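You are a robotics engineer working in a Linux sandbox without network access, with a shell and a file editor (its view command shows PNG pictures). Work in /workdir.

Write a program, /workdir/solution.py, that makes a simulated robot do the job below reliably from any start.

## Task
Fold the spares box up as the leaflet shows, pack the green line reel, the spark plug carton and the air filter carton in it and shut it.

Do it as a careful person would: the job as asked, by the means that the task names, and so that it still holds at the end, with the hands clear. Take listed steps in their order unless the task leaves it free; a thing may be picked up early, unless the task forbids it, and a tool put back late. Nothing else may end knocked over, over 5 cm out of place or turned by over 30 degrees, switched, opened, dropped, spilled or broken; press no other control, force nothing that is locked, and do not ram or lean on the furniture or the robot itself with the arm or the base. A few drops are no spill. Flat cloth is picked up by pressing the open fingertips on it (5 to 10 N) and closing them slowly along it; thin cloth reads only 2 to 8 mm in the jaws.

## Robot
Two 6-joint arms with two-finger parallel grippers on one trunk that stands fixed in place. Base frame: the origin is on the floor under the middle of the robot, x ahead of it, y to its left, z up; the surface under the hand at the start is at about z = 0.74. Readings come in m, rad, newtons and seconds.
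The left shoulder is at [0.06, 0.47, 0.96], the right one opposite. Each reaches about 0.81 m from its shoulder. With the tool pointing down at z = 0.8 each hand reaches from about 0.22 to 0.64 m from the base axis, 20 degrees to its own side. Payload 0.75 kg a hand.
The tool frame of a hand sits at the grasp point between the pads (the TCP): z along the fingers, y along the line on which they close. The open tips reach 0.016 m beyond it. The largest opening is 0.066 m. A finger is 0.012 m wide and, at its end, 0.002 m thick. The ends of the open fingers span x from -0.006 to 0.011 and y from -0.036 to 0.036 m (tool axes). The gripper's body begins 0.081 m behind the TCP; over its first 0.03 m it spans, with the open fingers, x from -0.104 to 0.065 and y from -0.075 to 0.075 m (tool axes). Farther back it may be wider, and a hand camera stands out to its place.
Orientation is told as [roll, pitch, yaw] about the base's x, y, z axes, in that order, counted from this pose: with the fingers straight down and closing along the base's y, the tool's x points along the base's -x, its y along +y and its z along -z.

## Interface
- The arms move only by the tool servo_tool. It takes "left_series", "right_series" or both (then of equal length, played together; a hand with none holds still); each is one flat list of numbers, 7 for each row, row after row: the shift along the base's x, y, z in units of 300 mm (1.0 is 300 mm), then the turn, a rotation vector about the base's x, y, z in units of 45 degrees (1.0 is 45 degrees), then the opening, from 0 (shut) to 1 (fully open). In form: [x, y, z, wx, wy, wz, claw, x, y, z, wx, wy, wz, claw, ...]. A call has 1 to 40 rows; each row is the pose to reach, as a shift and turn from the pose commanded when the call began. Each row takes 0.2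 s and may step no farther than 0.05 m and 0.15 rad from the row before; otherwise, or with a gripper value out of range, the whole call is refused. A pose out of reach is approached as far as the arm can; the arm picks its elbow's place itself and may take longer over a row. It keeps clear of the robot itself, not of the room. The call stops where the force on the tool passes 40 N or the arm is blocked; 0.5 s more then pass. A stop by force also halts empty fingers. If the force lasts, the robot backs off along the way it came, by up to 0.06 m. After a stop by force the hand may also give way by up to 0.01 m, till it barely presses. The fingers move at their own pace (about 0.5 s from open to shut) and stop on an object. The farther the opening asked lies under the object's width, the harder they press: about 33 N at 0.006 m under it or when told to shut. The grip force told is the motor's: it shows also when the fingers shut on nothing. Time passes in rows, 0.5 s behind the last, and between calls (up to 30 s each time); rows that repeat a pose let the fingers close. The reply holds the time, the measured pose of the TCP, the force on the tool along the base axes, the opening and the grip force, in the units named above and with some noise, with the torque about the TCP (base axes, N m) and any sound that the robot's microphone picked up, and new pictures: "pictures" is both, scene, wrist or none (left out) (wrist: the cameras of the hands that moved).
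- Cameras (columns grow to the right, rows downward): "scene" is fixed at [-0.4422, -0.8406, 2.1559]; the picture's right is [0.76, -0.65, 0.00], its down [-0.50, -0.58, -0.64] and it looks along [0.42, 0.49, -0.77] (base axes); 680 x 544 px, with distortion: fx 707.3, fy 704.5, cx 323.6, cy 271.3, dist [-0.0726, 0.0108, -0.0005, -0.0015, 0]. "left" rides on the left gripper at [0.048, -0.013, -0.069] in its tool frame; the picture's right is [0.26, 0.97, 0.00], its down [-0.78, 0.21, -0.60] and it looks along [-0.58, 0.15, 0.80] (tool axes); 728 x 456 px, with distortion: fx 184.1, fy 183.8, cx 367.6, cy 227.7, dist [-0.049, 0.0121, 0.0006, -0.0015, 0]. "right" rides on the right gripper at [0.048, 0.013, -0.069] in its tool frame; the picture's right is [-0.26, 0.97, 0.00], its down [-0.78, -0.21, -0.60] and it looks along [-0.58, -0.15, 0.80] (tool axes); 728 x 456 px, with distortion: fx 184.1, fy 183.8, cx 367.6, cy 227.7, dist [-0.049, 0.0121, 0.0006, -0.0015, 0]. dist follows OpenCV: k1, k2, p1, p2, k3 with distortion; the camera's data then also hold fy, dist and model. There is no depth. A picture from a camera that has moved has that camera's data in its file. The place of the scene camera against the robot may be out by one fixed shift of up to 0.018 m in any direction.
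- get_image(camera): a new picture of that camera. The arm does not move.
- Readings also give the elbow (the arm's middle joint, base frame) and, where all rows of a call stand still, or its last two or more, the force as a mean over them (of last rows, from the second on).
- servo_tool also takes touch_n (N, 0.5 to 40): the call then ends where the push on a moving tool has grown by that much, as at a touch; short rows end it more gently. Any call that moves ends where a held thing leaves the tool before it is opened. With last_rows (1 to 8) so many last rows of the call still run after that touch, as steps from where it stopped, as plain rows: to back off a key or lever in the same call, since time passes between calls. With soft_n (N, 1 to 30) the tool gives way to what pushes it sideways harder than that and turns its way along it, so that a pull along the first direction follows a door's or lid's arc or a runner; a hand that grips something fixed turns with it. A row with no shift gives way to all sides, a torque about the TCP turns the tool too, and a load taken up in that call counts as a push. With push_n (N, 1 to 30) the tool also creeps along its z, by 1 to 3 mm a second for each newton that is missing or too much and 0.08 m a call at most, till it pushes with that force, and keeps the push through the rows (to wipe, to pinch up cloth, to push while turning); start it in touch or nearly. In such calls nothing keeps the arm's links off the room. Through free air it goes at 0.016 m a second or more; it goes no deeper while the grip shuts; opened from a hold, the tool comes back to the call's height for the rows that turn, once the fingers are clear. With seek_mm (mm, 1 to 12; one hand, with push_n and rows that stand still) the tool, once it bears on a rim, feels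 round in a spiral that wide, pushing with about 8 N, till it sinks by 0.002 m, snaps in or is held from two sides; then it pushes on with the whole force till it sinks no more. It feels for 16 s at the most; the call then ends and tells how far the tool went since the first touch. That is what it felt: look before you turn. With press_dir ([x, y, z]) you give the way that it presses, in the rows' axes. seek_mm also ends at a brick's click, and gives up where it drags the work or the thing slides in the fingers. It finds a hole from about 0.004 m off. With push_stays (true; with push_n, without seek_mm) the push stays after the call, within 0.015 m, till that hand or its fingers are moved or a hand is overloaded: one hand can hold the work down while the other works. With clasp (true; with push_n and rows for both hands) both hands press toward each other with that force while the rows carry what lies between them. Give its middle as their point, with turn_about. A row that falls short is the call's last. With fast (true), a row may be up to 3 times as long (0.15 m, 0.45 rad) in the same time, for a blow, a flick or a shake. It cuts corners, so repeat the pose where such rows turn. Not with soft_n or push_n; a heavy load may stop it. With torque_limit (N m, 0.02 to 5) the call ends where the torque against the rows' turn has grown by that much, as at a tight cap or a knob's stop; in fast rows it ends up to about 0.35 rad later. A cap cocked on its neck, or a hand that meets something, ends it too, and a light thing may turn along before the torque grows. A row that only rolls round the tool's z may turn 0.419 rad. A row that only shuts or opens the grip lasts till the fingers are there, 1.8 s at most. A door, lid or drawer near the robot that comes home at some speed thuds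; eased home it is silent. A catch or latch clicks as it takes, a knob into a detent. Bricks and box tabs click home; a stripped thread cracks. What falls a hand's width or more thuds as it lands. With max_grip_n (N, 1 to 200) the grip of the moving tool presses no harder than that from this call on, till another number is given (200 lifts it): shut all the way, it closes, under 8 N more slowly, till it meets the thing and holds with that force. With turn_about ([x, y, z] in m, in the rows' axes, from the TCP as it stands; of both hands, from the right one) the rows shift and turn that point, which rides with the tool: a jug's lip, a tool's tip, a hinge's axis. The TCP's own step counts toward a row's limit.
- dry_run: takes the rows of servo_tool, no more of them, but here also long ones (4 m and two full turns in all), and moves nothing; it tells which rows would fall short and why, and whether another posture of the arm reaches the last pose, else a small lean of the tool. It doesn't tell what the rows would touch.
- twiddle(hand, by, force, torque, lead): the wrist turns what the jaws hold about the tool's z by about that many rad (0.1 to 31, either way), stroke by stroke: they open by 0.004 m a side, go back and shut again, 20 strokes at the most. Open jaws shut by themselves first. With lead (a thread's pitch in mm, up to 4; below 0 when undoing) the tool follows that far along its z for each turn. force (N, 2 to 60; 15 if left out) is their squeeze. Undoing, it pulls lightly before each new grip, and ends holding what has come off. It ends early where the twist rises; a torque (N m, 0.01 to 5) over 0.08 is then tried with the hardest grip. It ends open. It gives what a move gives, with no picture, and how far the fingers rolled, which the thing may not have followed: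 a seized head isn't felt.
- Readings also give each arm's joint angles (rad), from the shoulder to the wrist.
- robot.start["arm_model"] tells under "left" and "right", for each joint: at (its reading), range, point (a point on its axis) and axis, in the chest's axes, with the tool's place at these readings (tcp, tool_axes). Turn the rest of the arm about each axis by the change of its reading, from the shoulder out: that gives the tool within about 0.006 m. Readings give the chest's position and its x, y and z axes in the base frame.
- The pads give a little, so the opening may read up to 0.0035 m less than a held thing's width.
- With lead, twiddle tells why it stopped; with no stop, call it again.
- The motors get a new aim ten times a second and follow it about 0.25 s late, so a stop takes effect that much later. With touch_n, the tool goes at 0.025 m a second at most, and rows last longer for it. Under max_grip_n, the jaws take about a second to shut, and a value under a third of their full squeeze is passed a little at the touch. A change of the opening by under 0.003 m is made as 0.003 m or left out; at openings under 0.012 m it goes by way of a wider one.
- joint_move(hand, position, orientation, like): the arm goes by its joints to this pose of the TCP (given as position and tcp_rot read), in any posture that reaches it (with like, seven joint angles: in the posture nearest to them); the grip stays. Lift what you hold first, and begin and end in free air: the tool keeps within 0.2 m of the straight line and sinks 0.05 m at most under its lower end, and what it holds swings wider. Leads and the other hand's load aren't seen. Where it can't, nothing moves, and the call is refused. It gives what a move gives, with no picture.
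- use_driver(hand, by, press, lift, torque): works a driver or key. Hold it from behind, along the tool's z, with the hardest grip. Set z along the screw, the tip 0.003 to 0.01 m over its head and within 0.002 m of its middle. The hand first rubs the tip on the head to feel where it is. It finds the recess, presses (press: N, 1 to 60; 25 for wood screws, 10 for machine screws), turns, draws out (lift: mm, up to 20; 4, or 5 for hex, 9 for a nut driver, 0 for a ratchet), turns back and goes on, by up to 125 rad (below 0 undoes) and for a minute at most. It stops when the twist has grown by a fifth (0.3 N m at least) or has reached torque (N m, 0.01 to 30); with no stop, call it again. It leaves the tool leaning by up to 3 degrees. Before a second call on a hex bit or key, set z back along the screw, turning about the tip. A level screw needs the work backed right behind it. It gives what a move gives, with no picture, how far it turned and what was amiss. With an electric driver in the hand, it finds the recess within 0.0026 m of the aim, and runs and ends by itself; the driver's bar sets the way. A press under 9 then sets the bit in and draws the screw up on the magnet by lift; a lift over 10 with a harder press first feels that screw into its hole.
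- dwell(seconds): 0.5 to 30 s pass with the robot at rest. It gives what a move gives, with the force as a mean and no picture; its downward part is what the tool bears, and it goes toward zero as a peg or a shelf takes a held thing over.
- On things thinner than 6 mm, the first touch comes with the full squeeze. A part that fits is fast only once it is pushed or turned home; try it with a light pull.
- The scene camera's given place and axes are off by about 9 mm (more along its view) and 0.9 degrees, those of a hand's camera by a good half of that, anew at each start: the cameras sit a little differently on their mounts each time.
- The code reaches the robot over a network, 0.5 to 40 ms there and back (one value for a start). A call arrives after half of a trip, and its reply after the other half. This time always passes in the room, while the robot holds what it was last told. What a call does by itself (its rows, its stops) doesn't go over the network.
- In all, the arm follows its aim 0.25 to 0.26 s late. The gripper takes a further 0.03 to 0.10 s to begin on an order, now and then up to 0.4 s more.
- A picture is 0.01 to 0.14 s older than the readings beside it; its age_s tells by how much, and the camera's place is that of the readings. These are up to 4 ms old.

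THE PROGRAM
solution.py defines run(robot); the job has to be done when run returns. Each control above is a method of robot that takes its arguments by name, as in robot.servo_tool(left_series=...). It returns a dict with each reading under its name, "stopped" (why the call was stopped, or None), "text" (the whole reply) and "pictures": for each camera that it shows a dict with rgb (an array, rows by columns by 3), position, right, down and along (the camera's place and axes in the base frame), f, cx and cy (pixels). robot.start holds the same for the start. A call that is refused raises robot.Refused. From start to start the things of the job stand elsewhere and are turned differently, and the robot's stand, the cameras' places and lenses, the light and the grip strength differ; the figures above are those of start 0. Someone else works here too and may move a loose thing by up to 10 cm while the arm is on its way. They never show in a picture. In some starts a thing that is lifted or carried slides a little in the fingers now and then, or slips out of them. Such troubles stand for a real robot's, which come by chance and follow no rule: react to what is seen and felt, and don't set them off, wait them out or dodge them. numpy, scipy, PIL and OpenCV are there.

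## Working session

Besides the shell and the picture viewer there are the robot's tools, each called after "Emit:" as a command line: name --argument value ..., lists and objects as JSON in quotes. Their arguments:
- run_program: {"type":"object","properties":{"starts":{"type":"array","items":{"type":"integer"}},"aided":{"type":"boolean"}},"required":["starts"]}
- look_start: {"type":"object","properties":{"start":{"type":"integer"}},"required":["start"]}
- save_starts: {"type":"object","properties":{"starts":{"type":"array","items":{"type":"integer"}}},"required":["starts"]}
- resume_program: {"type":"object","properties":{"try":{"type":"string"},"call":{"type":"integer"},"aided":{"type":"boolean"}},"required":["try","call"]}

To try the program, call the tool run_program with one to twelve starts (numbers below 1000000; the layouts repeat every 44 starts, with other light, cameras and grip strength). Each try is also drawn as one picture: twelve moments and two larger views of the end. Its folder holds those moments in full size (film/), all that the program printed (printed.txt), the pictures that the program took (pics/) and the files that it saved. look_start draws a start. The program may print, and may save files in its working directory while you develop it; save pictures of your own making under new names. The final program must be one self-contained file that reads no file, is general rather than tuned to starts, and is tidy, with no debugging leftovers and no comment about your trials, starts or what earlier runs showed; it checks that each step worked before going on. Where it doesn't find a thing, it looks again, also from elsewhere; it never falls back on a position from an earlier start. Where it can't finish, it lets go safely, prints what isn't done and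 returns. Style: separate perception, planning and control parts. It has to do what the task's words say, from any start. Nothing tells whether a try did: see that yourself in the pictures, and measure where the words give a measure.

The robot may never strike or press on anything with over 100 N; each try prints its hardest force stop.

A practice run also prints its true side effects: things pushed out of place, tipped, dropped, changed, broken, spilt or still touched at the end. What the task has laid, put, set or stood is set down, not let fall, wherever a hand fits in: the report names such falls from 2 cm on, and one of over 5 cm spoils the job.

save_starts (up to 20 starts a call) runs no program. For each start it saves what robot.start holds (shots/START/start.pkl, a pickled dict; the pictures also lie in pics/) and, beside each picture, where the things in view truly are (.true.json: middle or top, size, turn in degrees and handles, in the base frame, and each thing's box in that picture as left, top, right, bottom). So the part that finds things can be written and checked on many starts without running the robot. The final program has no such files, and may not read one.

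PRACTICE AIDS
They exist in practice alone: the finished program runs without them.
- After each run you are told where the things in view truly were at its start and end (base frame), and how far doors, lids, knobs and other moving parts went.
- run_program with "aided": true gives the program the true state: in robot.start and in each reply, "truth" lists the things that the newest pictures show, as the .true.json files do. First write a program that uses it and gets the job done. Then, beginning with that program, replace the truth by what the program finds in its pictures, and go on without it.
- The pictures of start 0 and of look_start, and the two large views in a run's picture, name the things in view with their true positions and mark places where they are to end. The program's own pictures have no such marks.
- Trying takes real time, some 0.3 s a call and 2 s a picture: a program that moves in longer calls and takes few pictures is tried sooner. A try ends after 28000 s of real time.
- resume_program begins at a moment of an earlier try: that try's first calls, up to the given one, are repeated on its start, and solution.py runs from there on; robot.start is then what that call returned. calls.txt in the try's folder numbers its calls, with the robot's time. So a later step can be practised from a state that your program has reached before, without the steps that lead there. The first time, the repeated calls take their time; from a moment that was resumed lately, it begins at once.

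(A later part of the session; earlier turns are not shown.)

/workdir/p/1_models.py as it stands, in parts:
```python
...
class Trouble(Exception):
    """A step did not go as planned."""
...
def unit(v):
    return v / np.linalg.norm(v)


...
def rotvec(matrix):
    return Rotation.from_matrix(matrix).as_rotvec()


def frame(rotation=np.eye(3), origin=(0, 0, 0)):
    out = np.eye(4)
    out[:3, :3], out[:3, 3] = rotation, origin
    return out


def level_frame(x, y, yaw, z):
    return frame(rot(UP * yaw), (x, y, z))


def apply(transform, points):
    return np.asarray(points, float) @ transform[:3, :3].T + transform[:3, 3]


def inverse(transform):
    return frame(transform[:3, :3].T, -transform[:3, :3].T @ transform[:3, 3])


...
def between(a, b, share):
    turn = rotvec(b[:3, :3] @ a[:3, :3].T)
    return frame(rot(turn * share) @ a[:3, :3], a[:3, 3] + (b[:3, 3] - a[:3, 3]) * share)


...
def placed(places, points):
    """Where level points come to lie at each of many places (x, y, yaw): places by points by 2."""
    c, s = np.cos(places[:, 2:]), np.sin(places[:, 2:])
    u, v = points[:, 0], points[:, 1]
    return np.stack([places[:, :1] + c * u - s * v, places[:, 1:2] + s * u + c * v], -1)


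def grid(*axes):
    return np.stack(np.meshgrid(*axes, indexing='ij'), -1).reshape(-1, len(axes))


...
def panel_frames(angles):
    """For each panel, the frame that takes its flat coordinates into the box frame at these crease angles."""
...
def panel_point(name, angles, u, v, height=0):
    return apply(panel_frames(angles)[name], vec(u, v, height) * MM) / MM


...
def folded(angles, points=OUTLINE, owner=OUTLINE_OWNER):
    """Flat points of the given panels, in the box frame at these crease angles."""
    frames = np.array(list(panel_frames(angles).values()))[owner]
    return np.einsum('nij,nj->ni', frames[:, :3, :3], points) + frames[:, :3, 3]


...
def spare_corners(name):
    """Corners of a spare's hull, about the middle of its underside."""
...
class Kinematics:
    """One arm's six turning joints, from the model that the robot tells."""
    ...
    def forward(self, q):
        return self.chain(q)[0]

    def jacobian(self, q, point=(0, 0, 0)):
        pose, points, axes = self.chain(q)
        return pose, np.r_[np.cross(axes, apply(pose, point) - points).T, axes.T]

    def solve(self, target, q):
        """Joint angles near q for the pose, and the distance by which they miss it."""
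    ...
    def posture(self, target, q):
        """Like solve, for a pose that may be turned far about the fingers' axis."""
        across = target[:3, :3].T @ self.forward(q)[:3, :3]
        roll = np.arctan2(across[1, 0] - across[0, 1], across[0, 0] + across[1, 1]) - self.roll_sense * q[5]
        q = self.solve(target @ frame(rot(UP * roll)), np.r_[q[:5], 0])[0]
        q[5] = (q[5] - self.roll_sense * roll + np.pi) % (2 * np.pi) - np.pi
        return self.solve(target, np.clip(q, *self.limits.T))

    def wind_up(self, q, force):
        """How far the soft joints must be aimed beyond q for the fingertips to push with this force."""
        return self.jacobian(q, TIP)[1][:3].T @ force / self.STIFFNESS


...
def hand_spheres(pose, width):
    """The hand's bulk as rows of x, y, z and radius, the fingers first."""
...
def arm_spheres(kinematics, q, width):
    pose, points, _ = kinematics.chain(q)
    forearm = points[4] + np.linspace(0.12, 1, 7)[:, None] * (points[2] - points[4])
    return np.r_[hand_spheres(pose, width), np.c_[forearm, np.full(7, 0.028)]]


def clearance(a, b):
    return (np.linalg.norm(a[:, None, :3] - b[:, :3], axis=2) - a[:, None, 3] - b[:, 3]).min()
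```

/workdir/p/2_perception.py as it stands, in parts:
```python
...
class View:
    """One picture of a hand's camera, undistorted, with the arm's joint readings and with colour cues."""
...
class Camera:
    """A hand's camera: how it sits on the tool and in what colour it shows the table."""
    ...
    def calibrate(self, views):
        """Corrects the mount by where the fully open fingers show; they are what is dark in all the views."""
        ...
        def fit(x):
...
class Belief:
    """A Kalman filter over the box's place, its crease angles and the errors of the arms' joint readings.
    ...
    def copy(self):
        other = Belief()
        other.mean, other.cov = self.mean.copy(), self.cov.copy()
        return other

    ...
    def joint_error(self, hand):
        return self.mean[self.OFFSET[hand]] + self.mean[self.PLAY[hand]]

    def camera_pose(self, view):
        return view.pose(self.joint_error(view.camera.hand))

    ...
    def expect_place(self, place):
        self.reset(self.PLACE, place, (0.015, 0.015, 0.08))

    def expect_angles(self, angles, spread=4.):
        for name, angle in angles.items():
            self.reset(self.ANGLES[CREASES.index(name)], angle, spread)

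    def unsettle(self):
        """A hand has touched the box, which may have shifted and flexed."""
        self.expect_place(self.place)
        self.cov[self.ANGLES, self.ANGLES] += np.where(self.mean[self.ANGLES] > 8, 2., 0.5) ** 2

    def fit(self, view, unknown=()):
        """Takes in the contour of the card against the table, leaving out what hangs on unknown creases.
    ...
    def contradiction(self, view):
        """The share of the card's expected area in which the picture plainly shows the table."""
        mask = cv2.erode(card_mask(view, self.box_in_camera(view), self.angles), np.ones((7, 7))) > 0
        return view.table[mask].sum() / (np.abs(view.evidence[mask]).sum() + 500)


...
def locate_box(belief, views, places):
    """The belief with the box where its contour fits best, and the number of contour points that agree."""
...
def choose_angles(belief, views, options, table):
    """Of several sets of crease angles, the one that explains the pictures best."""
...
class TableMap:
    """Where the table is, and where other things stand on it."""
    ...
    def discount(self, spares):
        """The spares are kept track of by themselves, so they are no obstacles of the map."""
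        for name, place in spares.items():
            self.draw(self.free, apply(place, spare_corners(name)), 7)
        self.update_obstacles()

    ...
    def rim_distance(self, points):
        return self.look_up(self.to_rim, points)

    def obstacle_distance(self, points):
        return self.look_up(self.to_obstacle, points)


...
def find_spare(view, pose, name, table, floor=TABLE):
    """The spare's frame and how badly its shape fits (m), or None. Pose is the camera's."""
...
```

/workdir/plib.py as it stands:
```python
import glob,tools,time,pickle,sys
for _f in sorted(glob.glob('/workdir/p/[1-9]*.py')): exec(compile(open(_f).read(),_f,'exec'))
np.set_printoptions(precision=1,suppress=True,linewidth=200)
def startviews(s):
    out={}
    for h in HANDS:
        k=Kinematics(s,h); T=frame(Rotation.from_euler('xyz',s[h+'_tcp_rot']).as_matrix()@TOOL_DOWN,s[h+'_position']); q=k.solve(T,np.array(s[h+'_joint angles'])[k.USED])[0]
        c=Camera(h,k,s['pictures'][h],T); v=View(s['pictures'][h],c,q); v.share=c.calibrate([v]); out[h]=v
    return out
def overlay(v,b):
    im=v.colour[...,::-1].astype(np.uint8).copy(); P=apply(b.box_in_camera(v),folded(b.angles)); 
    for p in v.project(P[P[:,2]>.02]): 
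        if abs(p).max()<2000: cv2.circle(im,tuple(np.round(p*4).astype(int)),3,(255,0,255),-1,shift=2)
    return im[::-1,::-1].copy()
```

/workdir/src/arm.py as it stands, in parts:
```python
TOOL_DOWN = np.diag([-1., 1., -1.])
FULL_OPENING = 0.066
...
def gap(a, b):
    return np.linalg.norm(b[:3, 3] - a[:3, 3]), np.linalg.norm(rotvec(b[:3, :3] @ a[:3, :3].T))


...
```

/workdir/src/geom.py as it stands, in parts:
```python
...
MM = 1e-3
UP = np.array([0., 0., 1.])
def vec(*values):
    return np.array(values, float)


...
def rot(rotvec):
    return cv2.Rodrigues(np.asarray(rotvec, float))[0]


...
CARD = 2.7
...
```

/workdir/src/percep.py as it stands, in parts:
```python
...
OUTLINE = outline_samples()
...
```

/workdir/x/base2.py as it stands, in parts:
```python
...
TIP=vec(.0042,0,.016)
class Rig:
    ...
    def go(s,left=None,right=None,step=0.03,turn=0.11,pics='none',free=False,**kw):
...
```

View /workdir/v/a.png

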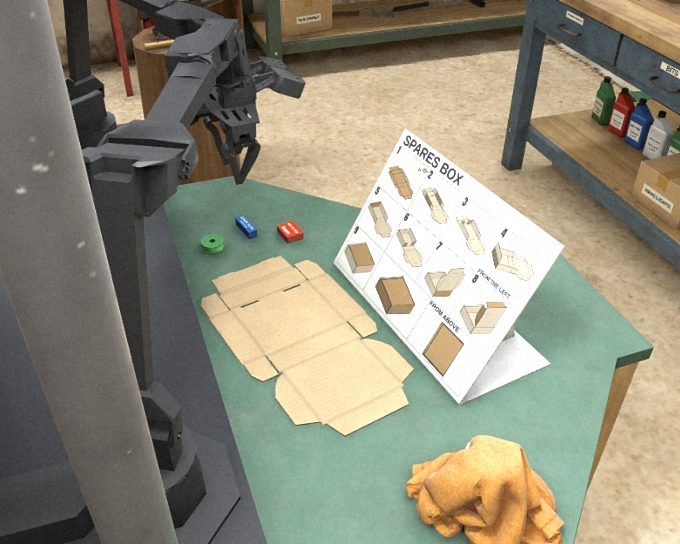

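```bash
cd /workdir; cat > p/3_planning.py <<'E'


# ======================================================================================================
# Planning: the fingers' ways for each fold, where the box has to lie, and how to move the spares
# ======================================================================================================

Way = namedtuple('Way', 'pose width force')


def stance(yaw=0, lean=0, tilt=0):
    """A hand that points down, turned by yaw. Lean tips its top away from its camera's side, about the line on
    which the fingers close; tilt tips it along that line, so that the finger of the same sign is the lower."""
    return Rotation.from_euler('yxz', (lean, -tilt, yaw), degrees=True).as_matrix() @ TOOL_DOWN


def way(point, rotation, width=0, finger=0, force=(0, 0, 0)):
    """The fingertips' middle, or the tip of finger 1 or -1, at a point, pushing with a force (N)."""
    tip = TIP + vec(0, finger * width / 2, 0) * MM
    return Way(frame(rotation, vec(*point) * MM - rotation @ tip), width, vec(*force))


def raised(target, height, width=None):
    pose = frame(origin=UP * height * MM) @ target.pose
    return Way(pose, target.width if width is None else width, np.zeros(3))


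def in_frame(base, target):
    return Way(base @ target.pose, target.width, base[:3, :3] @ target.force)


def sweep(first, last, step):
    return np.linspace(first, last, int(np.ceil(abs(last - first) / step)) + 1)[1:]


Hold = namedtuple('Hold', 'hand way')


def hold(hand, point, lean, width=60, force=(0, 0, -22)):
    """A hand that keeps the box in place with its two fingertips, leaning to its own side."""
    return Hold(hand, way(point, stance(90 * OWN_SIDE[hand], lean), width, force=force))


class Step:
    """A step of the folding: who works and who holds, the angles that it should leave and the least that will do."""

    hand, hold, result, least = 'right', None, {}, {}

    def done(self, angles):
        return all(angles[name] >= angle for name, angle in self.least.items())

    def outcomes(self):
        """The sets of angles that the step may leave, whether it worked or not."""
        name, = self.result
        return [{name: angle} for angle in range(0, 125, 3)]

    def key_ways(self):
        return []

    def needs(self):
        """The hands' poses for which there must be room."""
        return [(self.hand, target) for target in self.key_ways()] + [self.hold]


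class Flick(Step):
    """Lifts a flat panel: one finger presses against its cut edge and carries that up along its arc.

    The finger's place is given as its distance out from the hinge and its height."""

    def __init__(self, hinge, out, length, rotation):
        self.hinge, self.out, self.length, self.rotation = vec(*hinge), vec(*out), length, rotation
        self.finger = np.sign(rotation[:2, 1] @ self.out)

    def at(self, distance, height, push=0, press=0, width=FULL_OPENING):
        return way((*(self.hinge + self.out * distance), height), self.rotation, width, self.finger,
                   (*(-self.out * push), -press))

    def hover(self):
        return self.at(self.length, 65)

    def flick(self, edge, floor, push, top):
        """From the finger's tip on the table at height floor, first the preload and then the lift."""
        distance, height = edge
        start = np.degrees(np.arcsin(height / self.length))
        return ([self.at(distance - 2, floor - 1, 3)] * 3 + [self.at(distance - 4, floor, push, 4)] * 3,
                [self.at(self.length * cos(a) - 4, self.length * sin(a) - height + floor, push)
                 for a in sweep(start, top, 4)],
                [self.at(self.length + 4, self.length * sin(top)), self.hover()])


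class Bend(Flick):
    """A panel that is flicked up and then swept far over, since card springs back by two fifths."""

    LIFT = 52

    def __init__(self, crease, hinge, out, length, rotation, holder, peak, result, least):
        super().__init__(hinge, out, length, rotation)
        self.crease, self.hold, self.peak = crease, holder, peak
        self.result, self.least, self.radius = {crease: result}, {crease: least}, length - 9

    def edge(self, angles):
        angle = max(angles[self.crease], 0)
        return self.length * cos(angle) + FACE * sin(angle), self.length * sin(angle)

    def lifted_outcomes(self):
        return [{self.crease: angle} for angle in range(0, 46, 2)]

    def on_face(self, angle, pushing=1):
        width = np.interp(angle, (90, 130), (FULL_OPENING, 30))
        return self.at(self.radius * cos(angle) + FACE * sin(angle), self.radius * sin(angle) - FACE * cos(angle),
                       5 * sin(angle) * pushing, max(-6 * cos(angle), 0) * pushing, width)

    def sweep_over(self, angles, peak):
        distance, height = self.edge(angles)
        low, start = max(height - 12, 0), max(angles[self.crease], 0)
        rising = [self.at(self.length * cos(a), min(self.radius, self.length * sin(a) - height + low), 5)
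                  for a in np.arange(start, 86, 8)]
        return [self.at(distance + 5, low), self.at(distance, low, 2)] + rising + [
            self.on_face(a) for a in sweep(80, peak, 10)]

    def let_go(self, peak):
        free = self.result[self.crease] - 12
        outside = self.length * cos(free) + 3
        return [self.on_face(a, 0) for a in sweep(peak, free, 20)] + [self.at(outside, 42), self.at(outside, 80)]

    def key_ways(self):
        return [self.at(self.length + 5, 0, 13), self.on_face(self.peak)]


class Ear(Step):
    """An ear, gripped by its faces and swung far round its crease."""

    def __init__(self, word, end, holder):
        self.side, self.crease, self.hold = f'{word} side', f'{word} {end} ear', holder
        self.u, self.v = 1 if word == 'far' else -1, 1 if end == 'front' else -1
        self.hand, self.grip, self.peak, result, least = {
            'front': ('left', (25, 33), 152, 86, 72), 'back': ('right', (30, 42), 168, 93, 87)}[end]
        self.result, self.least = {self.crease: result}, {self.crease: least}
        self.rotation = rot((0, self.u * np.pi / 2, 0)) @ stance(-90 * self.u * self.v)
        self.shoulder = unit(vec(min(-0.6 * self.u, 0), OWN_SIDE[self.hand], 0))

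    def at(self, side, angle, width=0):
        place = panel_frames({self.side: side, self.crease: angle})[self.crease]
        point = apply(place, vec(self.u * (81.5 + self.grip[0]), self.v * (68.3 + self.grip[1]), 0) * MM) / MM
        upright = place[:3, :3] @ self.rotation
        return way(point, upright @ rot((0, np.radians(14) * (upright[:, 0] @ -self.shoulder), 0)), width)

    def key_ways(self):
        return [self.at(86, angle, 30 * (angle == 0)) for angle in (0, 45, 90, 125, self.peak)]


class FrontWall(Flick):
    """The front wall is raised and its inner wall rolled over the ears, pinched there, and pressed home."""

    LIFT = 64
    hand, hold = 'left', hold('right', (0, -50, FACE), 28, force=(0, 0, -20))
    result, least = {'front': 90, 'top': 90, 'inner': 90}, {'front': 84, 'top': 75}
    SPRUNG = {'front': 50, 'top': 20, 'inner': 69}

    def __init__(self):
        super().__init__((0, 120), (0, 1), 45, stance(tilt=12))

    def edge(self, angles):
        _, v, z = panel_point('inner', angles, 0, 165)
        return v - self.hinge[1], max(z, 0)

    def lifted_outcomes(self):
        return [{'front': front, 'top': 0.2 * inner, 'inner': inner} for front in (0, 3, 8) for inner in range(0, 40, 3)]

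    def outcomes(self):
        rolled = [{'front': front, 'top': top, 'inner': inner}
                  for front in range(20, 81, 10) for top, inner in ((8, 25), (20, 69), (40, 72))]
        return [self.result] + rolled + self.lifted_outcomes()[::3]

    @staticmethod
    def roller(v, z, tilt, outer=0, press=0):
        """The inner finger at (v, z) with the outer one as far out as given."""
        width = np.clip((outer - v) / cos(tilt), 0, 64)
        return way((40, v, z), stance(0, 15, tilt), width, -1, (0, 0, -press))

    def entry(self, angles):
        """Where the roll begins, and the way up to the top of the front wall."""
        if angles['inner'] > 45:
            return self.roller(105, 85, 30, 150), [self.roller(*point) for point in
                                                   ((92, 58, 30, 140), (68, 60, 30, 120), (57, 58, 30, 109))]
        distance, height = self.edge(angles)
        v, low = self.hinge[1] + distance, max(height - 11, 1)
        rising = [self.roller(71.6 + radius * cos(angle), radius * sin(angle), 30)
                  for angle, radius in zip(np.linspace(9, 90, 10), np.linspace(78, 69, 10)) if radius * sin(angle) > low]
        return self.roller(v + 10, 50, 30), [self.roller(v + 6, low, 30), self.roller(v - 8, low, 30)] + rising + [
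            self.roller(*point) for point in ((70, 69, 30, 122), (62, 67, 30, 116), (54, 62, 30, 106))]

    def roll(self):
        return [self.roller(*point) for point in ((48, 55, 30, 82), (43, 48, 30, 77), (41, 40, 30, 75, 2),
                                                  (44, 32, 28, 74, 3), (51, 25, 25, 74, 4))]

    @staticmethod
    def pinch():
        """The hand comes upright with its fingers told to shut on the double wall."""
        return [way((40, 73, 16), stance(0, 15, tilt), width, 1, (0, 0, -press))._replace(width=0)
                for tilt, press, width in ((25, 5, 18), (25, 5, 18), (15, 8, 13), (5, 10, 9), (0, 8, 9))]

    @staticmethod
    def on_ridge(height, press=0, width=0):
        return way((-55, 66, height), stance(-90, 15, -8), width, force=(0, -0.1 * press, -press))

    def key_ways(self):
        return [self.at(self.length + 5, 0, 13), self.roller(165, 1, 30), self.roll()[2], self.pinch()[-1]]

    def needs(self):
        return super().needs() + [('right', self.on_ridge(47, 30))]


def on_lid(back, lid, distance, tilt, off=0, push=0, press=0):
    """The shut right fingertips on the lid's outside, at a distance from its hinge."""
    point = panel_point('lid', {'back': back, 'lid': lid}, 0, -116.5 - distance, -FACE - off)
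    return way(point, stance(tilt=-tilt), force=(0, push, -press))


class BackWall(Step):
    """The lid is lifted by its flap, so that the fingers get in under it and push the back wall up."""

    hold = hold('left', (0, 66, 48), 38, 50, (0, -5, -18))
    result, least = {'back': 49, 'lid': 40}, {'back': 36}

    def outcomes(self):
        return [{'back': back, 'lid': lid} for back in range(0, 65, 8) for lid in range(0, 62, 6)]

    @staticmethod
    def on_flap(angles, lid, width=0, beyond=0, give=0):
        bent = {'back': angles['back'], 'lid': lid, 'flap': angles['flap'] - give}
        point = panel_point('flap', bent, 0, -263.5 - beyond)
        return way(point, stance(tilt=angles['back'] + lid + angles['flap'] - 90), width)

    def lift_lid(self, angles):
        return [self.on_flap(angles, lid, give=lid / 4) for lid in sweep(angles['lid'], 58, 5)]

    def lower_lid(self, angles):
        return ([self.on_flap(angles, lid) for lid in (48, 38, 28)] + [self.on_flap(angles, 28, 24)] * 2
                + [self.on_flap(angles, 28, 24, 46)])

    @staticmethod
    def on_wall(angle, radius, tilt, push=0, along=0):
        point = panel_point('back', {'back': angle}, 0, -71.6 - radius, -2.5)
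        return way(point, stance(tilt=-tilt),
                   force=(0, push * sin(angle) + along * cos(angle), push * cos(angle) - along * sin(angle)))

    @staticmethod
    def round_lid(angles):
        return [on_lid(angles['back'], angles['lid'], *point) for point in ((175, 35, -35), (160, 45, 20))]

    def creep_under(self, angles):
        if angles['back'] > 14:
            return [on_lid(angles['back'], angles['lid'], 15, 48, 12), self.on_wall(angles['back'] - 5, 43, 48)]
        return [on_lid(*point) for point in ((0, 22, 120, 45, 14), (0, 35, 115, 45, 6), (0, 50, 110, 45), (8, 58, 100, 48),
                                             (12, 63, 60, 48), (12, 66, 25, 48), (14, 66, 3, 48))
                ] + [self.on_wall(14, 43, 48, 0, 3)]

    def push_up(self, angles):
        return [self.on_wall(b, 41, 48 - max(b - 40, 0) / 4, 1 + b / 20, 4 * (1 - b / 90))
                for b in sweep(max(angles['back'], 14), 92, 8)]

    def let_go(self):
        return [self.on_wall(b, 38, 40) for b in (80, 65, 50, 40)] + [way((0, -150, 55), stance(tilt=-40))]

    def key_ways(self):
        flat = {'back': 0, 'lid': 0, 'flap': 66}
        return [self.on_flap(flat, 0, 22), self.on_flap(flat, 58), self.on_wall(14, 43, 48), self.on_wall(92, 41, 35)]

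    def needs(self):
        return super().needs() + [('right', Shut.pressing(91, 12)), ('left', Shut.on_top(48))]


class Shut(Step):
    """The right hand pushes the lid over; the left one straddles the front wall and guides the flap in."""

    GRIP = 40
    result, least = {'back': 90, 'lid': 90}, {'back': 82, 'lid': 83}

    def outcomes(self):
        return [self.result] + [{'back': back, 'lid': lid} for back in range(45, 91, 9) for lid in range(36, 86, 6)]

    @staticmethod
    def guide(v, z, tilt, width=0):
        return way((0, v, z), stance(tilt=tilt), width, 1)

    def approach(self, angles, off):
        return on_lid(angles['back'], angles['lid'], self.GRIP, 48, off)

    def swing(self, angles):
        backs = np.r_[angles['back'], sweep(min(angles['back'], 90), 91, 7)]
        lids = np.maximum(angles['lid'], np.interp(backs, (49, 70, 78, 85, 91), (40, 45, 48, 51, 57)))
        return [on_lid(back, lid, self.GRIP, np.interp(back, (62, 91), (48, 44)), push=np.interp(back, (49, 70), (0, 2)))
                for back, lid in zip(backs, lids)]

    @classmethod
    def pressing(cls, lid, press):
        return on_lid(91, lid, cls.GRIP, 41, push=3, press=press)

    @staticmethod
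    def on_top(height, press=0):
        return way((0, 52, height), stance(tilt=30), force=(0, 0, -press))


def side_wall(word, s, spot, lean, tilt):
    return Bend(f'{word} side', (81.5 * s, -50), (s, 0), 45.5, stance(-90, 15, tilt * s),
                hold('left', (*spot, FACE), lean, force=(5 * s, 0, -26)), peak=152, result=84, least=74)


def wing(word, s, spot, tilt):
    return Bend(f'{word} wing', (77 * s, -192), (s, 0), 38, stance(-90, 12, tilt * s),
                hold('left', (*spot, FACE), 33, force=(5 * s, 0, -26)), peak=164, result=94, least=85)


FOLDS = [
    side_wall('far', 1, (-45, -25), 25, 12),
    side_wall('near', -1, (25, -15), 32, 8),
    Ear('far', 'front', hold('right', (0, -45, FACE), 25, force=(0, 0, -20))),
    Ear('near', 'front', hold('right', (0, -45, FACE), 25, force=(0, 0, -20))),
    FrontWall(),
    Ear('far', 'back', hold('left', (-25, 13, FACE), 25, 40, (0, 0, -20))),
    Ear('near', 'back', hold('left', (25, 13, FACE), 25, 40, (0, 0, -20))),
    wing('far', 1, (-25, -140), 12),
    wing('near', -1, (15, -140), 8),
    Bend('flap', (0, -249.5), (0, -1), 36.8, stance(tilt=-12), hold('left', (0, -135, FACE), 33, force=(0, -5, -26)),
         peak=112, result=65, least=54),
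    BackWall(),
]


class Room:
    """Tells how much room there is for the box and the hands, on this table and within the arms' reach."""

    REACH = 0.585
    BENCH_CORNER = 0.165, 0.835
    LEAFLET_SLOPE, LEAFLET_TOP = 0.55, 0.27

    def __init__(self, table, kinematics):
        self.table, self.kinematics = table, kinematics

    def for_hand(self, hand, target, places, height):
        """The least margin (m) of a way, for each place (x, y, yaw) of the frame in which it is given."""
        spheres = hand_spheres(target.pose, target.width)
        xy, z, radius = placed(places, spheres), spheres[:, 2] + height, spheres[:, 3]
        shoulder = self.kinematics[hand].shoulder
        reach = self.REACH - np.hypot(np.linalg.norm(xy[:, -1] - shoulder[:2], axis=1), z[-1] - shoulder[2])
        x_over, z_over = xy[..., 0] - self.BENCH_CORNER[0], z - self.BENCH_CORNER[1]
        bench = np.where(z_over > 0, np.hypot(np.maximum(x_over, 0), z_over), x_over) - radius - 0.013
        foot = xy - np.outer(z - TABLE, (self.LEAFLET_SLOPE, 0))
        beside_leaflet = (xy[..., 0] > 0.42) & (foot[..., 0] > 0.36) & (z - radius < TABLE + self.LEAFLET_TOP)
        leaflet = np.where(beside_leaflet, self.table.obstacle_distance(foot) - radius - 0.004, 1)
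        on_table = np.where(z < TABLE + 0.012, self.table.rim_distance(xy) - 0.006, 1)
        return np.min([reach, bench.min(1), leaflet.min(1), on_table.min(1)], 0)

    def for_step(self, step, angles, places, spares):
        card = folded(angles)[::5]
        xy = placed(places, card)
        margins = [np.where(xy[..., 0] > 0.3, self.table.obstacle_distance(xy) - 0.004, 1).min(1),
                   self.table.rim_distance(xy).min(1)]
        margins += [np.linalg.norm(xy - spare[:2, 3], axis=2).min(1) - 0.045 for spare in spares.values()]
        return np.min(margins + [self.for_hand(*need, places, TABLE + FACE * MM) for need in step.needs()], 0)

    def place_for(self, steps, angles, place, spares):
        """Where the box should lie for the first of the steps and for as many more as can be; None if it may stay."""
        places = np.r_[place[None], grid(np.arange(0.3, 0.46, 0.005), np.arange(-0.1, 0.09, 0.01),
                                         np.radians(np.arange(-14, 15, 2)))]
        margin = self.for_step(steps[0], angles, places, spares)
        if margin[0] >= min(0, margin.max() - 0.005):
            return None
        for step, following in zip(steps, steps[1:]):
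            angles = {**angles, **step.result}
            further = np.minimum(margin, self.for_step(following, angles, places, spares))
            if further.max() < 0.008:
                break
            margin = further
        return places[np.argmax(np.minimum(margin, 0.03) - 0.02 * np.abs(places[:, 2]))]

    def front_line(self, steps, angles, place):
        """How far to the left the card will reach while it is folded."""
        farthest = placed(place[None], folded(angles))[..., 1].max()
        for k, step in enumerate(steps):
            better = self.place_for(steps[k:], angles, place, {})
            place = place if better is None else better
            farthest = max(farthest, placed(place[None], folded(angles))[..., 1].max())
            angles = {**angles, **step.result}
        return farthest

    def drag_stance(self, hand, points):
        """A stance that leans towards the shoulder by as much as it takes to reach all these points."""
        to_shoulder = self.kinematics[hand].shoulder[:2] - points
        farthest = max(to_shoulder, key=np.linalg.norm)
        lean = max(np.arcsin(max(np.linalg.norm(farthest) - self.REACH + 0.02, 0) / 0.223), np.radians(15))
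        return rot(np.cross(UP, (*unit(farthest), 0)) * lean) @ TOOL_DOWN


def drag_spots(angles):
    """Where the two hands press on the card to slide it."""
    lies_flat = max(angles[name] for name in ('front', 'top', 'inner')) < 5
    return {'left': vec(0, 140 if lies_flat else 5, FACE), 'right': vec(0, -165, FACE)}


def rest_way(hand, place):
    """Where a hand waits, with a view of the whole box."""
    y = max(place[1] + 0.17, 0.12) if hand == 'left' else np.clip(place[1] - 0.22, -0.28, -0.15)
    return way(vec(np.clip(place[0] + 0.02, 0.33, 0.44), y, TABLE + 0.17) / MM, stance(tilt=15 * OWN_SIDE[hand]), 66)


def survey_way(hand, far):
    point = vec(0.44 if far else 0.3, 0.15 if hand == 'left' else -0.18, TABLE + 0.2)
    return way(point / MM, stance(lean=-15 * far), FULL_OPENING)


SLOTS = {FILTER: (-30, 22, 0), REEL: (-30, -27, 0), PLUG: (36, -5, 90)}


def slot_frame(box, name):
    u, v, yaw = SLOTS[name]
    return box @ level_frame(u * MM, v * MM, np.radians(yaw), FACE * MM)


def is_packed(box, name, spare):
    corners = apply(inverse(box) @ spare, spare_corners(name)) / MM
    return np.abs(corners[:, 0]).max() < 72 and -62 < corners[:, 1].min() and corners[:, 1].max() < 54


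Carry = namedtuple('Carry', 'grip size target')


class Carrier:
    """Chooses how the left hand takes a spare, so that it fits in both where it takes it and where it puts it."""

    def __init__(self, room, belief, spares):
        self.room, self.spares = room, spares
        inward = np.cross(UP, OUTLINE_ALONG)
        sheets = [folded(belief.angles, OUTLINE + inward * depth * MM)[::2] for depth in (0, 15)]
        self.card = apply(belief.box, np.concatenate(sheets))
        self.standing = self.card[self.card[:, 2] > TABLE + 0.008]

    @staticmethod
    def grips(name):
        """Ways of holding a spare, in its own frame, each with the size between the fingers; the plainest first."""
        length, width, _ = SIZES[name]
        yaws = {REEL: np.arange(0, 360, 30), PLUG: (0, 180), FILTER: (0, 90, 180, 270)}[name]
        choices = sorted(grid(yaws, np.arange(-35, 36, 7), (0, -7, 7)), key=lambda c: abs(c[1] - 7) + 4 * abs(c[2]))
        for yaw, lean, tilt in choices:
            rotation, size = stance(yaw, lean, tilt), length if yaw % 180 else width
            yield way((*(rotation[:2, 2] * 6), 6 + 5 * sin(abs(lean))), rotation, min(size + 24, FULL_OPENING)), size

    def fits(self, name, target, width):
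        target = target._replace(width=width)
        others = [apply(place, spare_corners(other)) for other, place in self.spares.items() if other != name]
        points = np.concatenate([self.standing] + others)
        for height in (0, 30, 60):
            lifted = raised(target, height)
            if self.room.for_hand('left', lifted, np.zeros((1, 3)), 0)[0] < 0.002:
                return False
            if len(points) and clearance(hand_spheres(lifted.pose, width), np.c_[points, np.zeros(len(points))]) < 0.003:
                return False
        arm = self.room.kinematics['left']
        q, miss = arm.posture(target.pose, arm.home)
        return miss < MM and abs(q[5]) < 2.9

    def plan(self, name, targets):
        """A carry to the first of the target frames that can be served, or None."""
        turns = [frame(rot(UP * turn)) for turn in np.radians(np.arange(0, 360, 30 if name == REEL else 180))]
        grips = [(grip, size) for grip, size in self.grips(name)
                 if self.fits(name, in_frame(self.spares[name], grip), grip.width)][:40]
        for target in targets:
            for grip, size in grips:
                for turned in sorted((target @ turn for turn in turns), key=lambda t: gap(t, self.spares[name])[1]):
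                    if self.fits(name, in_frame(turned, grip), size + 10):
                        return Carry(grip, size, turned)
        return None

    def parking_frames(self, name, line):
        """Free places on the table beyond a line in y, the handiest first."""
        spots, here = grid(np.arange(0.26, 0.56, 0.01), np.arange(line, 0.45, 0.01)), self.spares[name]
        margins = [self.room.table.rim_distance(spots) - 0.045, self.room.table.obstacle_distance(spots) - 0.05,
                   np.linalg.norm(spots[:, None] - self.card[:, :2], axis=2).min(1) - 0.06]
        margins += [np.linalg.norm(spots - place[:2, 3], axis=1) - 0.085
                    for other, place in self.spares.items() if other != name]
        cost = (np.linalg.norm(spots - here[:2, 3], axis=1) + np.abs(spots[:, 0] - 0.38)
                - 10 * np.minimum(np.min(margins, 0), 0))
        yaw = rotvec(here[:3, :3])[2]
        return [level_frame(*spots[k], yaw + turn, TABLE) for k in np.argsort(cost)[:6] for turn in (0, np.pi / 2)]
E
cat > p/4_control.py <<'E'


# ======================================================================================================
# Control: the arms
# ======================================================================================================

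class Arm:
    """Keeps track of one arm, and turns wanted postures into commands that make up for friction and sag."""

    SLACK = vec(5, 10.5, 8, 3.3, 2.6, 6.3) * 1e-3

    def __init__(self, hand, start):
        self.hand, self.kinematics = hand, Kinematics(start, hand)
        self.read(start)
        self.command, self.aim, self.opening = self.pose, self.q, min(self.width, FULL_OPENING)
        self.heading, self.sag = np.zeros(6), vec(0, -10, -4, 0, 0, 0) * 1e-3
        self.astray = True

    def read(self, reply):
        turn = Rotation.from_euler('xyz', reply[self.hand + '_tcp_rot']).as_matrix()
        self.pose = frame(turn @ TOOL_DOWN, reply[self.hand + '_position'])
        self.q = self.kinematics.solve(self.pose, np.array(reply[self.hand + '_joint angles'])[Kinematics.USED])[0]
        self.width = reply[self.hand + '_width'] / MM

    def path(self, targets, joint_error, step, turn):
        """The postures and openings, row by row, that lead through ways given in the base frame."""
        kinematics, rows = self.kinematics, []
        q, pose, width = self.aim, kinematics.forward(self.aim), self.opening
        for target in targets:
            goal, miss = kinematics.posture(target.pose, q + joint_error)
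            if miss > 0.006:
                raise Trouble(f'the {self.hand} hand cannot reach far enough')
            goal = goal - joint_error + kinematics.wind_up(goal, target.force)
            goal_pose, start, change = kinematics.forward(goal), q, np.abs(goal - q)
            distance, angle = gap(pose, goal_pose)
            count = int(np.ceil(max(1, distance / step, angle / turn, change[5] / turn)))
            for share in np.arange(1, count + 1) / count:
                blend = start + (goal - start) * share
                turned = kinematics.forward(blend) if change[5] > 0.8 else between(pose, goal_pose, share)
                q = kinematics.solve(frame(turned[:3, :3], between(pose, goal_pose, share)[:3, 3]), blend)[0]
                rows.append((q, width + (target.width - width) * share))
            pose, width = goal_pose, target.width
        return rows

    def series(self, rows):
        """The numbers for servo_tool; the arm is then taken to be at the last row."""
        numbers, origin = [], self.command
        for q, width in rows:
            self.heading = np.clip(self.heading + (q - self.aim) / 1.5e-3, -1, 1)
            self.aim, self.opening, self.command = q, width, self.command_for(q)
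            numbers += [*(self.command[:3, 3] - origin[:3, 3]) / 0.3,
                        *rotvec(self.command[:3, :3] @ origin[:3, :3].T) / (np.pi / 4), width / FULL_OPENING]
        return [float(number) for number in numbers]

    def command_for(self, q):
        return self.kinematics.forward(q + self.sag + self.SLACK * self.heading)

    def learn_sag(self, before):
        """After a move through free air, joints that slid, or stuck short of their aim, tell their sag."""
        error = self.q - self.aim
        telling = ((self.q - before) * self.heading > 1.5e-3) | (error * self.heading < 0)
        self.sag -= 0.5 * telling * (np.abs(self.heading) > 0.9) * np.clip(error, -0.02, 0.02)


class Rig:
    """Both arms and their cameras. Ways are in the box frame unless another base is given."""

    WORLD = np.eye(4)

    def __init__(self, robot):
        self.robot, self.belief, self.table, self.clicks = robot, Belief(), None, 0
        self.arms = {hand: Arm(hand, robot.start) for hand in HANDS}
        self.cameras = {hand: Camera(hand, arm.kinematics, robot.start['pictures'][hand], arm.pose)
                        for hand, arm in self.arms.items()}

    def call(self, method, hands, **arguments):
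        """Calls the robot. If it stops short, the hands' commanded poses are no longer known."""
        try:
            reply = getattr(self.robot, method)(**arguments)
            problem = reply['stopped'] or ('a pose is out of reach' if 'out of reach' in reply['text'] else None)
            self.clicks += str(reply.get('heard')).count('click')
            for arm in self.arms.values():
                arm.read(reply)
        except self.robot.Refused as refusal:
            problem = str(refusal)
        if problem:
            for hand in hands:
                self.arms[hand].astray = True
            raise Trouble(problem)

    def dwell(self, seconds):
        self.call('dwell', (), seconds=seconds)

    def picture(self, hand):
        return View(self.robot.get_image(camera=hand)['pictures'][hand], self.cameras[hand], self.arms[hand].q)

    def look(self, *hands, outcomes=()):
        views = [self.picture(hand) for hand in hands]
        self.belief = track_box(self.belief, views, self.table, outcomes)
        return views

    def tool(self, hand):
        arm = self.arms[hand]
        return arm.kinematics.forward(arm.q + self.belief.joint_error(hand))

    def tip(self, hand, finger=0):
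        """A fingertip's place in the box frame."""
        point = TIP + vec(0, finger * self.arms[hand].width / 2, 0) * MM
        return apply(inverse(self.belief.box) @ self.tool(hand), point) / MM

    def move(self, ways, base=None, step=30, turn=0.11, free=False, **options):
        """Takes each hand through its ways, by so many mm and rad a row. Free says that it touches nothing."""
        base = self.belief.box if base is None else base
        paths = {hand: self.arms[hand].path([in_frame(base, target) for target in targets],
                                            self.belief.joint_error(hand), step * MM, turn)
                 for hand, targets in ways.items()}
        count = max(map(len, paths.values()))
        paths = {hand: rows + rows[-1:] * (count - len(rows)) for hand, rows in paths.items()}
        self.keep_apart(paths, count)
        for first in range(0, count, 40):
            before = {hand: self.arms[hand].q for hand in paths}
            series = {hand + '_series': self.arms[hand].series(rows[first:first + 40]) for hand, rows in paths.items()}
            self.call('servo_tool', paths, pictures='none', **series, **options)
            for hand in paths if free else ():
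                self.arms[hand].learn_sag(before[hand])

    def keep_apart(self, paths, count):
        def bulk(hand, row):
            arm = self.arms[hand]
            q, width = paths[hand][row] if hand in paths else (arm.q, arm.width)
            return arm_spheres(arm.kinematics, q + self.belief.joint_error(hand), width)

        gaps = [clearance(bulk('left', row), bulk('right', row)) for row in range(count)]
        if min(gaps) < min(gaps[0], 0) - 0.003:
            raise Trouble('the hands would meet')

    def settle(self, hand, target, base=None):
        """Moves through free air, and makes up for what the hand falls short."""
        goal, arm = (self.belief.box if base is None else base) @ target.pose, self.arms[hand]
        self.move({hand: [target]}, base, free=True)
        for _ in range(2):
            distance, angle = gap(self.tool(hand), goal)
            if distance < 0.8 * MM and angle < 0.008:
                break
            arm.aim, arm.heading = arm.q, np.zeros(6)
            self.move({hand: [target]}, base, free=True)

    def set_fingers(self, hand, width, rows=3, **options):
        arm = self.arms[hand]
        arm.opening = width
        self.call('servo_tool', [hand], pictures='none', **{hand + '_series': arm.series([(arm.aim, width)] * rows)},
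                  **options)
        return arm.width

    def jump(self, hand, q):
        """Goes to a posture by the joints, which also makes the commanded pose known."""
        arm = self.arms[hand]
        command, like = arm.command_for(q), np.zeros(7)
        like[Kinematics.USED] = q
        self.call('joint_move', [hand], hand=hand, position=command[:3, 3].tolist(), like=like.tolist(),
                  orientation=Rotation.from_matrix(command[:3, :3] @ TOOL_DOWN).as_euler('xyz').tolist())
        arm.command, arm.aim, arm.astray = command, q, False

    def press(self, hand, target):
        """Comes down on the card and keeps pushing there until the hand is lifted."""
        arm, force = self.arms[hand], self.belief.box[:3, :3] @ target.force
        self.move({hand: [raised(target, 10)]}, free=True)
        self.move({hand: [raised(target, -2)]}, step=5)
        heading = unit(arm.kinematics.jacobian(arm.q, TIP)[1][:3] @ arm.kinematics.wind_up(arm.q, force))
        arm.astray = True
        self.set_fingers(hand, target.width, 4, push_n=float(force @ heading), push_stays=True,
                         press_dir=heading.tolist())

    def lift(self, hand, height=75, width=None):
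        """Goes straight up from wherever the hand is commanded to be."""
        arm = self.arms[hand]
        arm.opening = arm.opening if width is None else width
        rows = [(0, 0, z * MM / 0.3, 0, 0, 0, arm.opening / FULL_OPENING) for z in (0, 0, *sweep(0, height, 25))]
        self.call('servo_tool', [hand], pictures='none', **{hand + '_series': np.ravel(rows).tolist()})
        arm.heading = np.sign(np.linalg.solve(arm.kinematics.jacobian(arm.q)[1], vec(0, 0, 1, 0, 0, 0)))
        self.jump(hand, arm.q)

    def rest(self, *hands):
        for hand in hands:
            if self.arms[hand].astray:
                self.lift(hand)
            self.move({hand: [rest_way(hand, self.belief.place)]}, self.WORLD, free=True, max_grip_n=200)

    def arrive(self, hand, hover, outcomes=()):
        """Goes to a place over the box and looks at it from there."""
        for _ in range(2):
            box = self.belief.box
            self.move({hand: [hover]}, free=True)
            self.look(hand, outcomes=outcomes)
            shift = gap(box @ hover.pose, self.belief.box @ hover.pose)[0]
            if shift > 0.035:
                raise Trouble('the box has moved')
            if shift < 0.012:
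                break
E
cat >> p/2_perception.py <<'E'


def track_box(belief, views, table, outcomes=()):
    """The belief after new pictures. Outcomes are the sets of angles that some creases may have taken meanwhile."""
    for lost in (False, True):
        trial = belief.copy()
        if lost:
            around = grid(*[np.arange(-0.12, 0.121, 0.012)] * 2, np.radians(np.arange(-42, 43, 6)))
            trial = locate_box(trial, views, trial.place + around)[0]
        if outcomes:
            probe = trial.copy()
            for view in views:
                probe.fit(view, unknown=outcomes[0])
            trial.expect_place(probe.place)
            trial.expect_angles(choose_angles(probe, views, outcomes, table))
        support = sum(trial.fit(view) for view in views)
        if support >= 25 and max(trial.contradiction(view) for view in views) < 0.04:
            return trial
    raise Trouble('the box does not look as expected')
E
cat > p/5_job.py <<'E'


# ======================================================================================================
# Control: the job
# ======================================================================================================

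class Job:
    """Folds, packs and shuts; each step is checked by sight and is tried again if it fell short."""

    TRIES = 4

    def __init__(self, robot):
        self.rig, self.room, self.spares = Rig(robot), None, {}
        self.folds = {Bend: self.bend, Ear: self.swing_ear, FrontWall: self.roll_front, BackWall: self.raise_back}

    @property
    def angles(self):
        return self.rig.belief.angles

    def tasks(self):
        """What is to be done, in order: a name, and an action that takes the number of earlier tries."""
        tasks = [('finding the box and the spares', self.survey), ('making room for the box', self.clear_table)]
        for k, step in enumerate(FOLDS):
            tasks.append((f'folding the {next(iter(step.result))}', lambda tries, k=k: self.fold(FOLDS[k:], tries)))
        for name in SLOTS:
            tasks.append((f'packing the {name}', lambda tries, name=name: self.pack(name)))
        return tasks + [('shutting the box', self.shut)]

    def carry_out(self, tasks):
        for k, (_, action) in enumerate(tasks):
            for tries in range(self.TRIES):
                try:
                    action(tries)
                    break
                except Trouble as trouble:
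                    reason = trouble
                    self.withdraw()
            else:
                print(f'Not done ({reason}):', ', '.join(name for name, _ in tasks[k:]))
                return

    def withdraw(self):
        """Lets go and takes both hands clear, the one that does not hold the box down first."""
        rig = self.rig
        for hand in sorted(HANDS, key=lambda hand: rig.arms[hand].astray) * 2:
            arm = rig.arms[hand]
            try:
                if arm.astray or apply(arm.pose, TIP)[2] < TABLE + 0.1:
                    rig.lift(hand, width=min(arm.width + 14, FULL_OPENING))
                rig.rest(hand)
            except Trouble:
                continue
        rig.belief.unsettle()

    # Looking about

    def survey(self, tries):
        rig, views = self.rig, {hand: [] for hand in HANDS}
        for far in (0, 1):
            for hand in sorted(HANDS, key=lambda hand: -OWN_SIDE[hand] * rig.arms[hand].pose[1, 3]):
                arm, target = rig.arms[hand], raised(survey_way(hand, far), 20 * tries)
                if arm.astray:
                    rig.jump(hand, arm.kinematics.posture(target.pose, arm.q)[0])
                rig.move({hand: [target]}, rig.WORLD, free=True)
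            for hand in HANDS:
                views[hand].append(rig.picture(hand))
        for hand in HANDS:
            rig.cameras[hand].calibrate(views[hand])
        views = views['right'] + views['left']
        anywhere = grid(np.arange(0.26, 0.58, 0.015), np.arange(-0.38, 0.14, 0.015), np.radians(np.arange(-180, 180, 7.5)))
        belief, support = locate_box(Belief(), views[:2] + views[2:3], anywhere)
        if support < 250:
            raise Trouble('the box is not to be seen')
        rig.table = TableMap(belief, views)
        rig.belief, self.room = belief, Room(rig.table, {hand: arm.kinematics for hand, arm in rig.arms.items()})
        self.spares = {}
        self.spot_spares(views)
        for name in set(SLOTS) - set(self.spares):
            self.seek(name)
        rig.table.discount(self.spares)

    def spot_spares(self, views, names=SLOTS):
        """Notes the spares that these pictures show whole, and returns their names."""
        seen = []
        for name in names:
            sightings = [see_spare(self.rig.belief, view, name, self.rig.table) for view in views]
            place, misfit = min(filter(None, sightings), key=lambda sighting: sighting[1], default=(None, 1))
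            if misfit < 3.5 * MM:
                self.spares[name] = place
                seen.append(name)
        return seen

    def seek(self, name):
        """Looks for a spare from one place after another."""
        for x, y, z in ((330, 200, 200), (440, 200, 200), (270, 120, 200), (380, 300, 220), (480, 90, 200), (380, 50, 230)):
            self.rig.move({'left': [way((x, y, TABLE / MM + z), stance(lean=-10), FULL_OPENING)]}, Rig.WORLD, free=True)
            if self.spot_spares([self.rig.picture('left')], [name]):
                return
        raise Trouble(f'the {name} is not to be seen')

    # Moving things

    def carry(self, name, targets, height):
        """Takes a spare and sets it down in one of the frames that targets(carrier) offers."""
        rig = self.rig

        def plan():
            carrier = Carrier(self.room, rig.belief, self.spares)
            return carrier.plan(name, targets(carrier))

        carry = plan()
        for hover in (85, 30):
            for _ in range(3):
                if carry is None:
                    return False
                before = self.spares[name]
                rig.move({'left': [raised(carry.grip, hover, FULL_OPENING)]}, before, free=True)
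                if not self.spot_spares([rig.picture('left')], [name]):
                    if hover == 30:
                        break
                    self.seek(name)
                self.spares[name] = nearest_alike(name, self.spares[name], before)
                shift, turn = gap(before, self.spares[name])
                if shift < 0.012 and turn < 0.15:
                    break
                rig.move({'left': [raised(carry.grip, 85, FULL_OPENING)]}, before, free=True)
                carry = plan()
            else:
                raise Trouble(f'the {name} keeps moving')
        self.pick_up(name, carry)
        self.put_down(name, carry, height)
        return True

    def pick_up(self, name, carry):
        rig = self.rig
        rig.settle('left', raised(carry.grip, 22), self.spares[name])
        rig.move({'left': [carry.grip]}, self.spares[name], step=8)
        if abs(rig.set_fingers('left', 0, 6, max_grip_n=7) - carry.size) > 5:
            raise Trouble(f'the {name} is not between the fingers')

    def put_down(self, name, carry, height):
        rig, held = self.rig, carry.grip._replace(width=0)
        start, end = in_frame(self.spares[name], held), in_frame(carry.target, held)
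        rig.move({'left': [raised(start, height), raised(end, height)]}, rig.WORLD, step=20, free=True)
        if rig.arms['left'].width < carry.size - 6:
            raise Trouble(f'the {name} slipped out')
        rig.settle('left', raised(end, height), rig.WORLD)
        rig.move({'left': [raised(end, 12)]}, rig.WORLD, step=12)
        rig.move({'left': [raised(end, -2)]}, rig.WORLD, step=4)
        self.spares[name] = carry.target
        width = min(carry.size + 10, FULL_OPENING)
        rig.set_fingers('left', width, max_grip_n=200)
        rig.move({'left': [raised(end, 25, width), raised(end, 85, width)]}, rig.WORLD, step=15)

    def park(self, name, line):
        if not self.carry(name, lambda carrier: carrier.parking_frames(name, line), 35):
            raise Trouble(f'there is no way to move the {name}')

    def clear_table(self, tries):
        """Moves the spares that lie where the box has to go."""
        rig = self.rig
        line = self.room.front_line(FOLDS, self.angles, rig.belief.place) + 0.06
        rig.rest('right')
        for _ in range(6):
            rig.rest('left')
            self.spot_spares(rig.look('left', 'right'))
            in_the_way = [name for name, place in self.spares.items() if place[1, 3] < line]
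            if not in_the_way:
                return
            self.park(max(in_the_way, key=lambda name: self.spares[name][1, 3]), line + 0.01)
        raise Trouble('the spares stay in the way')

    def drag(self, place):
        """Slides the box to a place with one fingertip of each hand."""
        rig, spots = self.rig, drag_spots(self.angles)
        goal = level_frame(*place, rig.belief.box[2, 3])
        stances = {hand: self.room.drag_stance(hand, np.array([apply(box, spot * MM)[:2] for box in (rig.belief.box, goal)]))
                   for hand, spot in spots.items()}

        def at(hand, box, height=0, force=(0, 0, 0)):
            return way(apply(box, spots[hand] * MM) / MM + UP * height, stances[hand], force=force)

        for hand in HANDS:
            rig.arrive(hand, in_frame(inverse(rig.belief.box), at(hand, rig.belief.box, 75)._replace(width=40)))
        box = rig.belief.box
        rig.move({hand: [at(hand, box, 10)] for hand in HANDS}, rig.WORLD, free=True)
        rig.move({hand: [at(hand, box, 0, (0, 0, -9))] for hand in HANDS}, rig.WORLD, step=5)
        ends = {hand: apply(rig.tool(hand), TIP) + apply(goal, spot * MM) - apply(box, spot * MM)
                for hand, spot in spots.items()}
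        rig.move({hand: [at(hand, between(box, goal, share), 0, (0, 0, -9)) for share in sweep(0, 1, 0.125)]
                  for hand in HANDS}, rig.WORLD, step=15)
        extra = {hand: np.zeros(3) for hand in HANDS}
        for _ in range(3):
            short = {hand: (ends[hand] - apply(rig.tool(hand), TIP)) * (1, 1, 0) for hand in HANDS}
            if max(map(np.linalg.norm, short.values())) < 0.003:
                break
            extra = {hand: np.clip(extra[hand] + short[hand], -0.03, 0.03) for hand in HANDS}
            rig.move({hand: [at(hand, frame(origin=extra[hand]) @ goal, 0, (0, 0, -9))] for hand in HANDS},
                     rig.WORLD, step=6)
        rig.move({hand: [at(hand, goal), at(hand, goal, 75)] for hand in HANDS}, rig.WORLD)
        rig.belief.expect_place(place)
        rig.rest(*HANDS)
        rig.look(*HANDS)

    # Folding

    def fold(self, steps, tries):
        rig, step = self.rig, steps[0]
        if tries:
            rig.look(*HANDS, outcomes=step.outcomes())
            if step.done(self.angles):
                return
        for _ in range(3):
            place = self.room.place_for(steps, self.angles, rig.belief.place, self.spares)
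            if place is None:
                break
            self.drag(place)
        holder, target = step.hold
        rig.arrive(holder, raised(target, max(80 - apply(target.pose, TIP)[2] / MM, 50)))
        rig.press(holder, target)
        rig.belief.unsettle()
        self.folds[type(step)](step, tries)
        rig.rest(step.hand, holder)
        self.check(step)

    def check(self, step):
        self.rig.belief.unsettle()
        self.spot_spares(self.rig.look(*HANDS, outcomes=step.outcomes()))
        if not step.done(self.angles):
            raise Trouble(f'the {next(iter(step.result))} sprang back')

    def flick(self, step):
        """Lifts the panel's edge until a finger gets under it, harder each time."""
        rig, hand = self.rig, step.hand
        rig.arrive(hand, step.hover())
        for push in (13, 16, 19, 22, None):
            distance, height = edge = step.edge(self.angles)
            if height > 6.5:
                return
            if push is None:
                raise Trouble('an edge will not lift')
            rig.settle(hand, step.at(distance + 5, height + 8))
            rig.move({hand: [step.at(distance + 4, -4.5)]}, step=4)
            floor = max(rig.tip(hand, step.finger)[2], -4)
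            for targets, pace in zip(step.flick(edge, floor, push, step.LIFT), (8, 8, 15)):
                rig.move({hand: targets}, step=pace)
            rig.belief.unsettle()
            rig.arrive(hand, step.hover(), step.lifted_outcomes())

    def bend(self, step, tries):
        rig, peak = self.rig, min(step.peak + 6 * tries, 176)
        self.flick(step)
        distance, height = step.edge(self.angles)
        rig.settle(step.hand, step.at(distance + 7, height + 8))
        rig.move({step.hand: step.sweep_over(self.angles, peak)}, step=8)
        rig.dwell(5)
        rig.move({step.hand: step.let_go(peak)})

    def swing_ear(self, step, tries):
        rig, hand, peak = self.rig, step.hand, min(step.peak + 5 * tries, 174)
        rig.arrive(hand, raised(step.at(self.angles[step.side], self.angles[step.crease], 40), 55))
        side, angle, free = self.angles[step.side], self.angles[step.crease], step.result[step.crease]
        rig.settle(hand, step.at(side, angle, 30))
        if not 0.8 < rig.set_fingers(hand, 0) < 7:
            raise Trouble('an ear is not between the fingers')
        side = np.clip(side, 84, 89)
        rig.move({hand: [step.at(side, a) for a in sweep(angle, peak, 7)]}, turn=0.135)
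        rig.dwell(4)
        loose = step.at(side, free, 25)
        rig.move({hand: [step.at(side, a) for a in sweep(peak, free, 7)] + [loose] * 3 + [raised(loose, 55)]}, turn=0.135)

    def roll_front(self, step, tries):
        rig = self.rig
        if self.angles['inner'] <= 45:
            self.flick(step)
        hover, rising = step.entry(self.angles)
        rig.arrive('left', hover)
        rig.settle('left', rising[0] if self.angles['inner'] <= 45 else hover)
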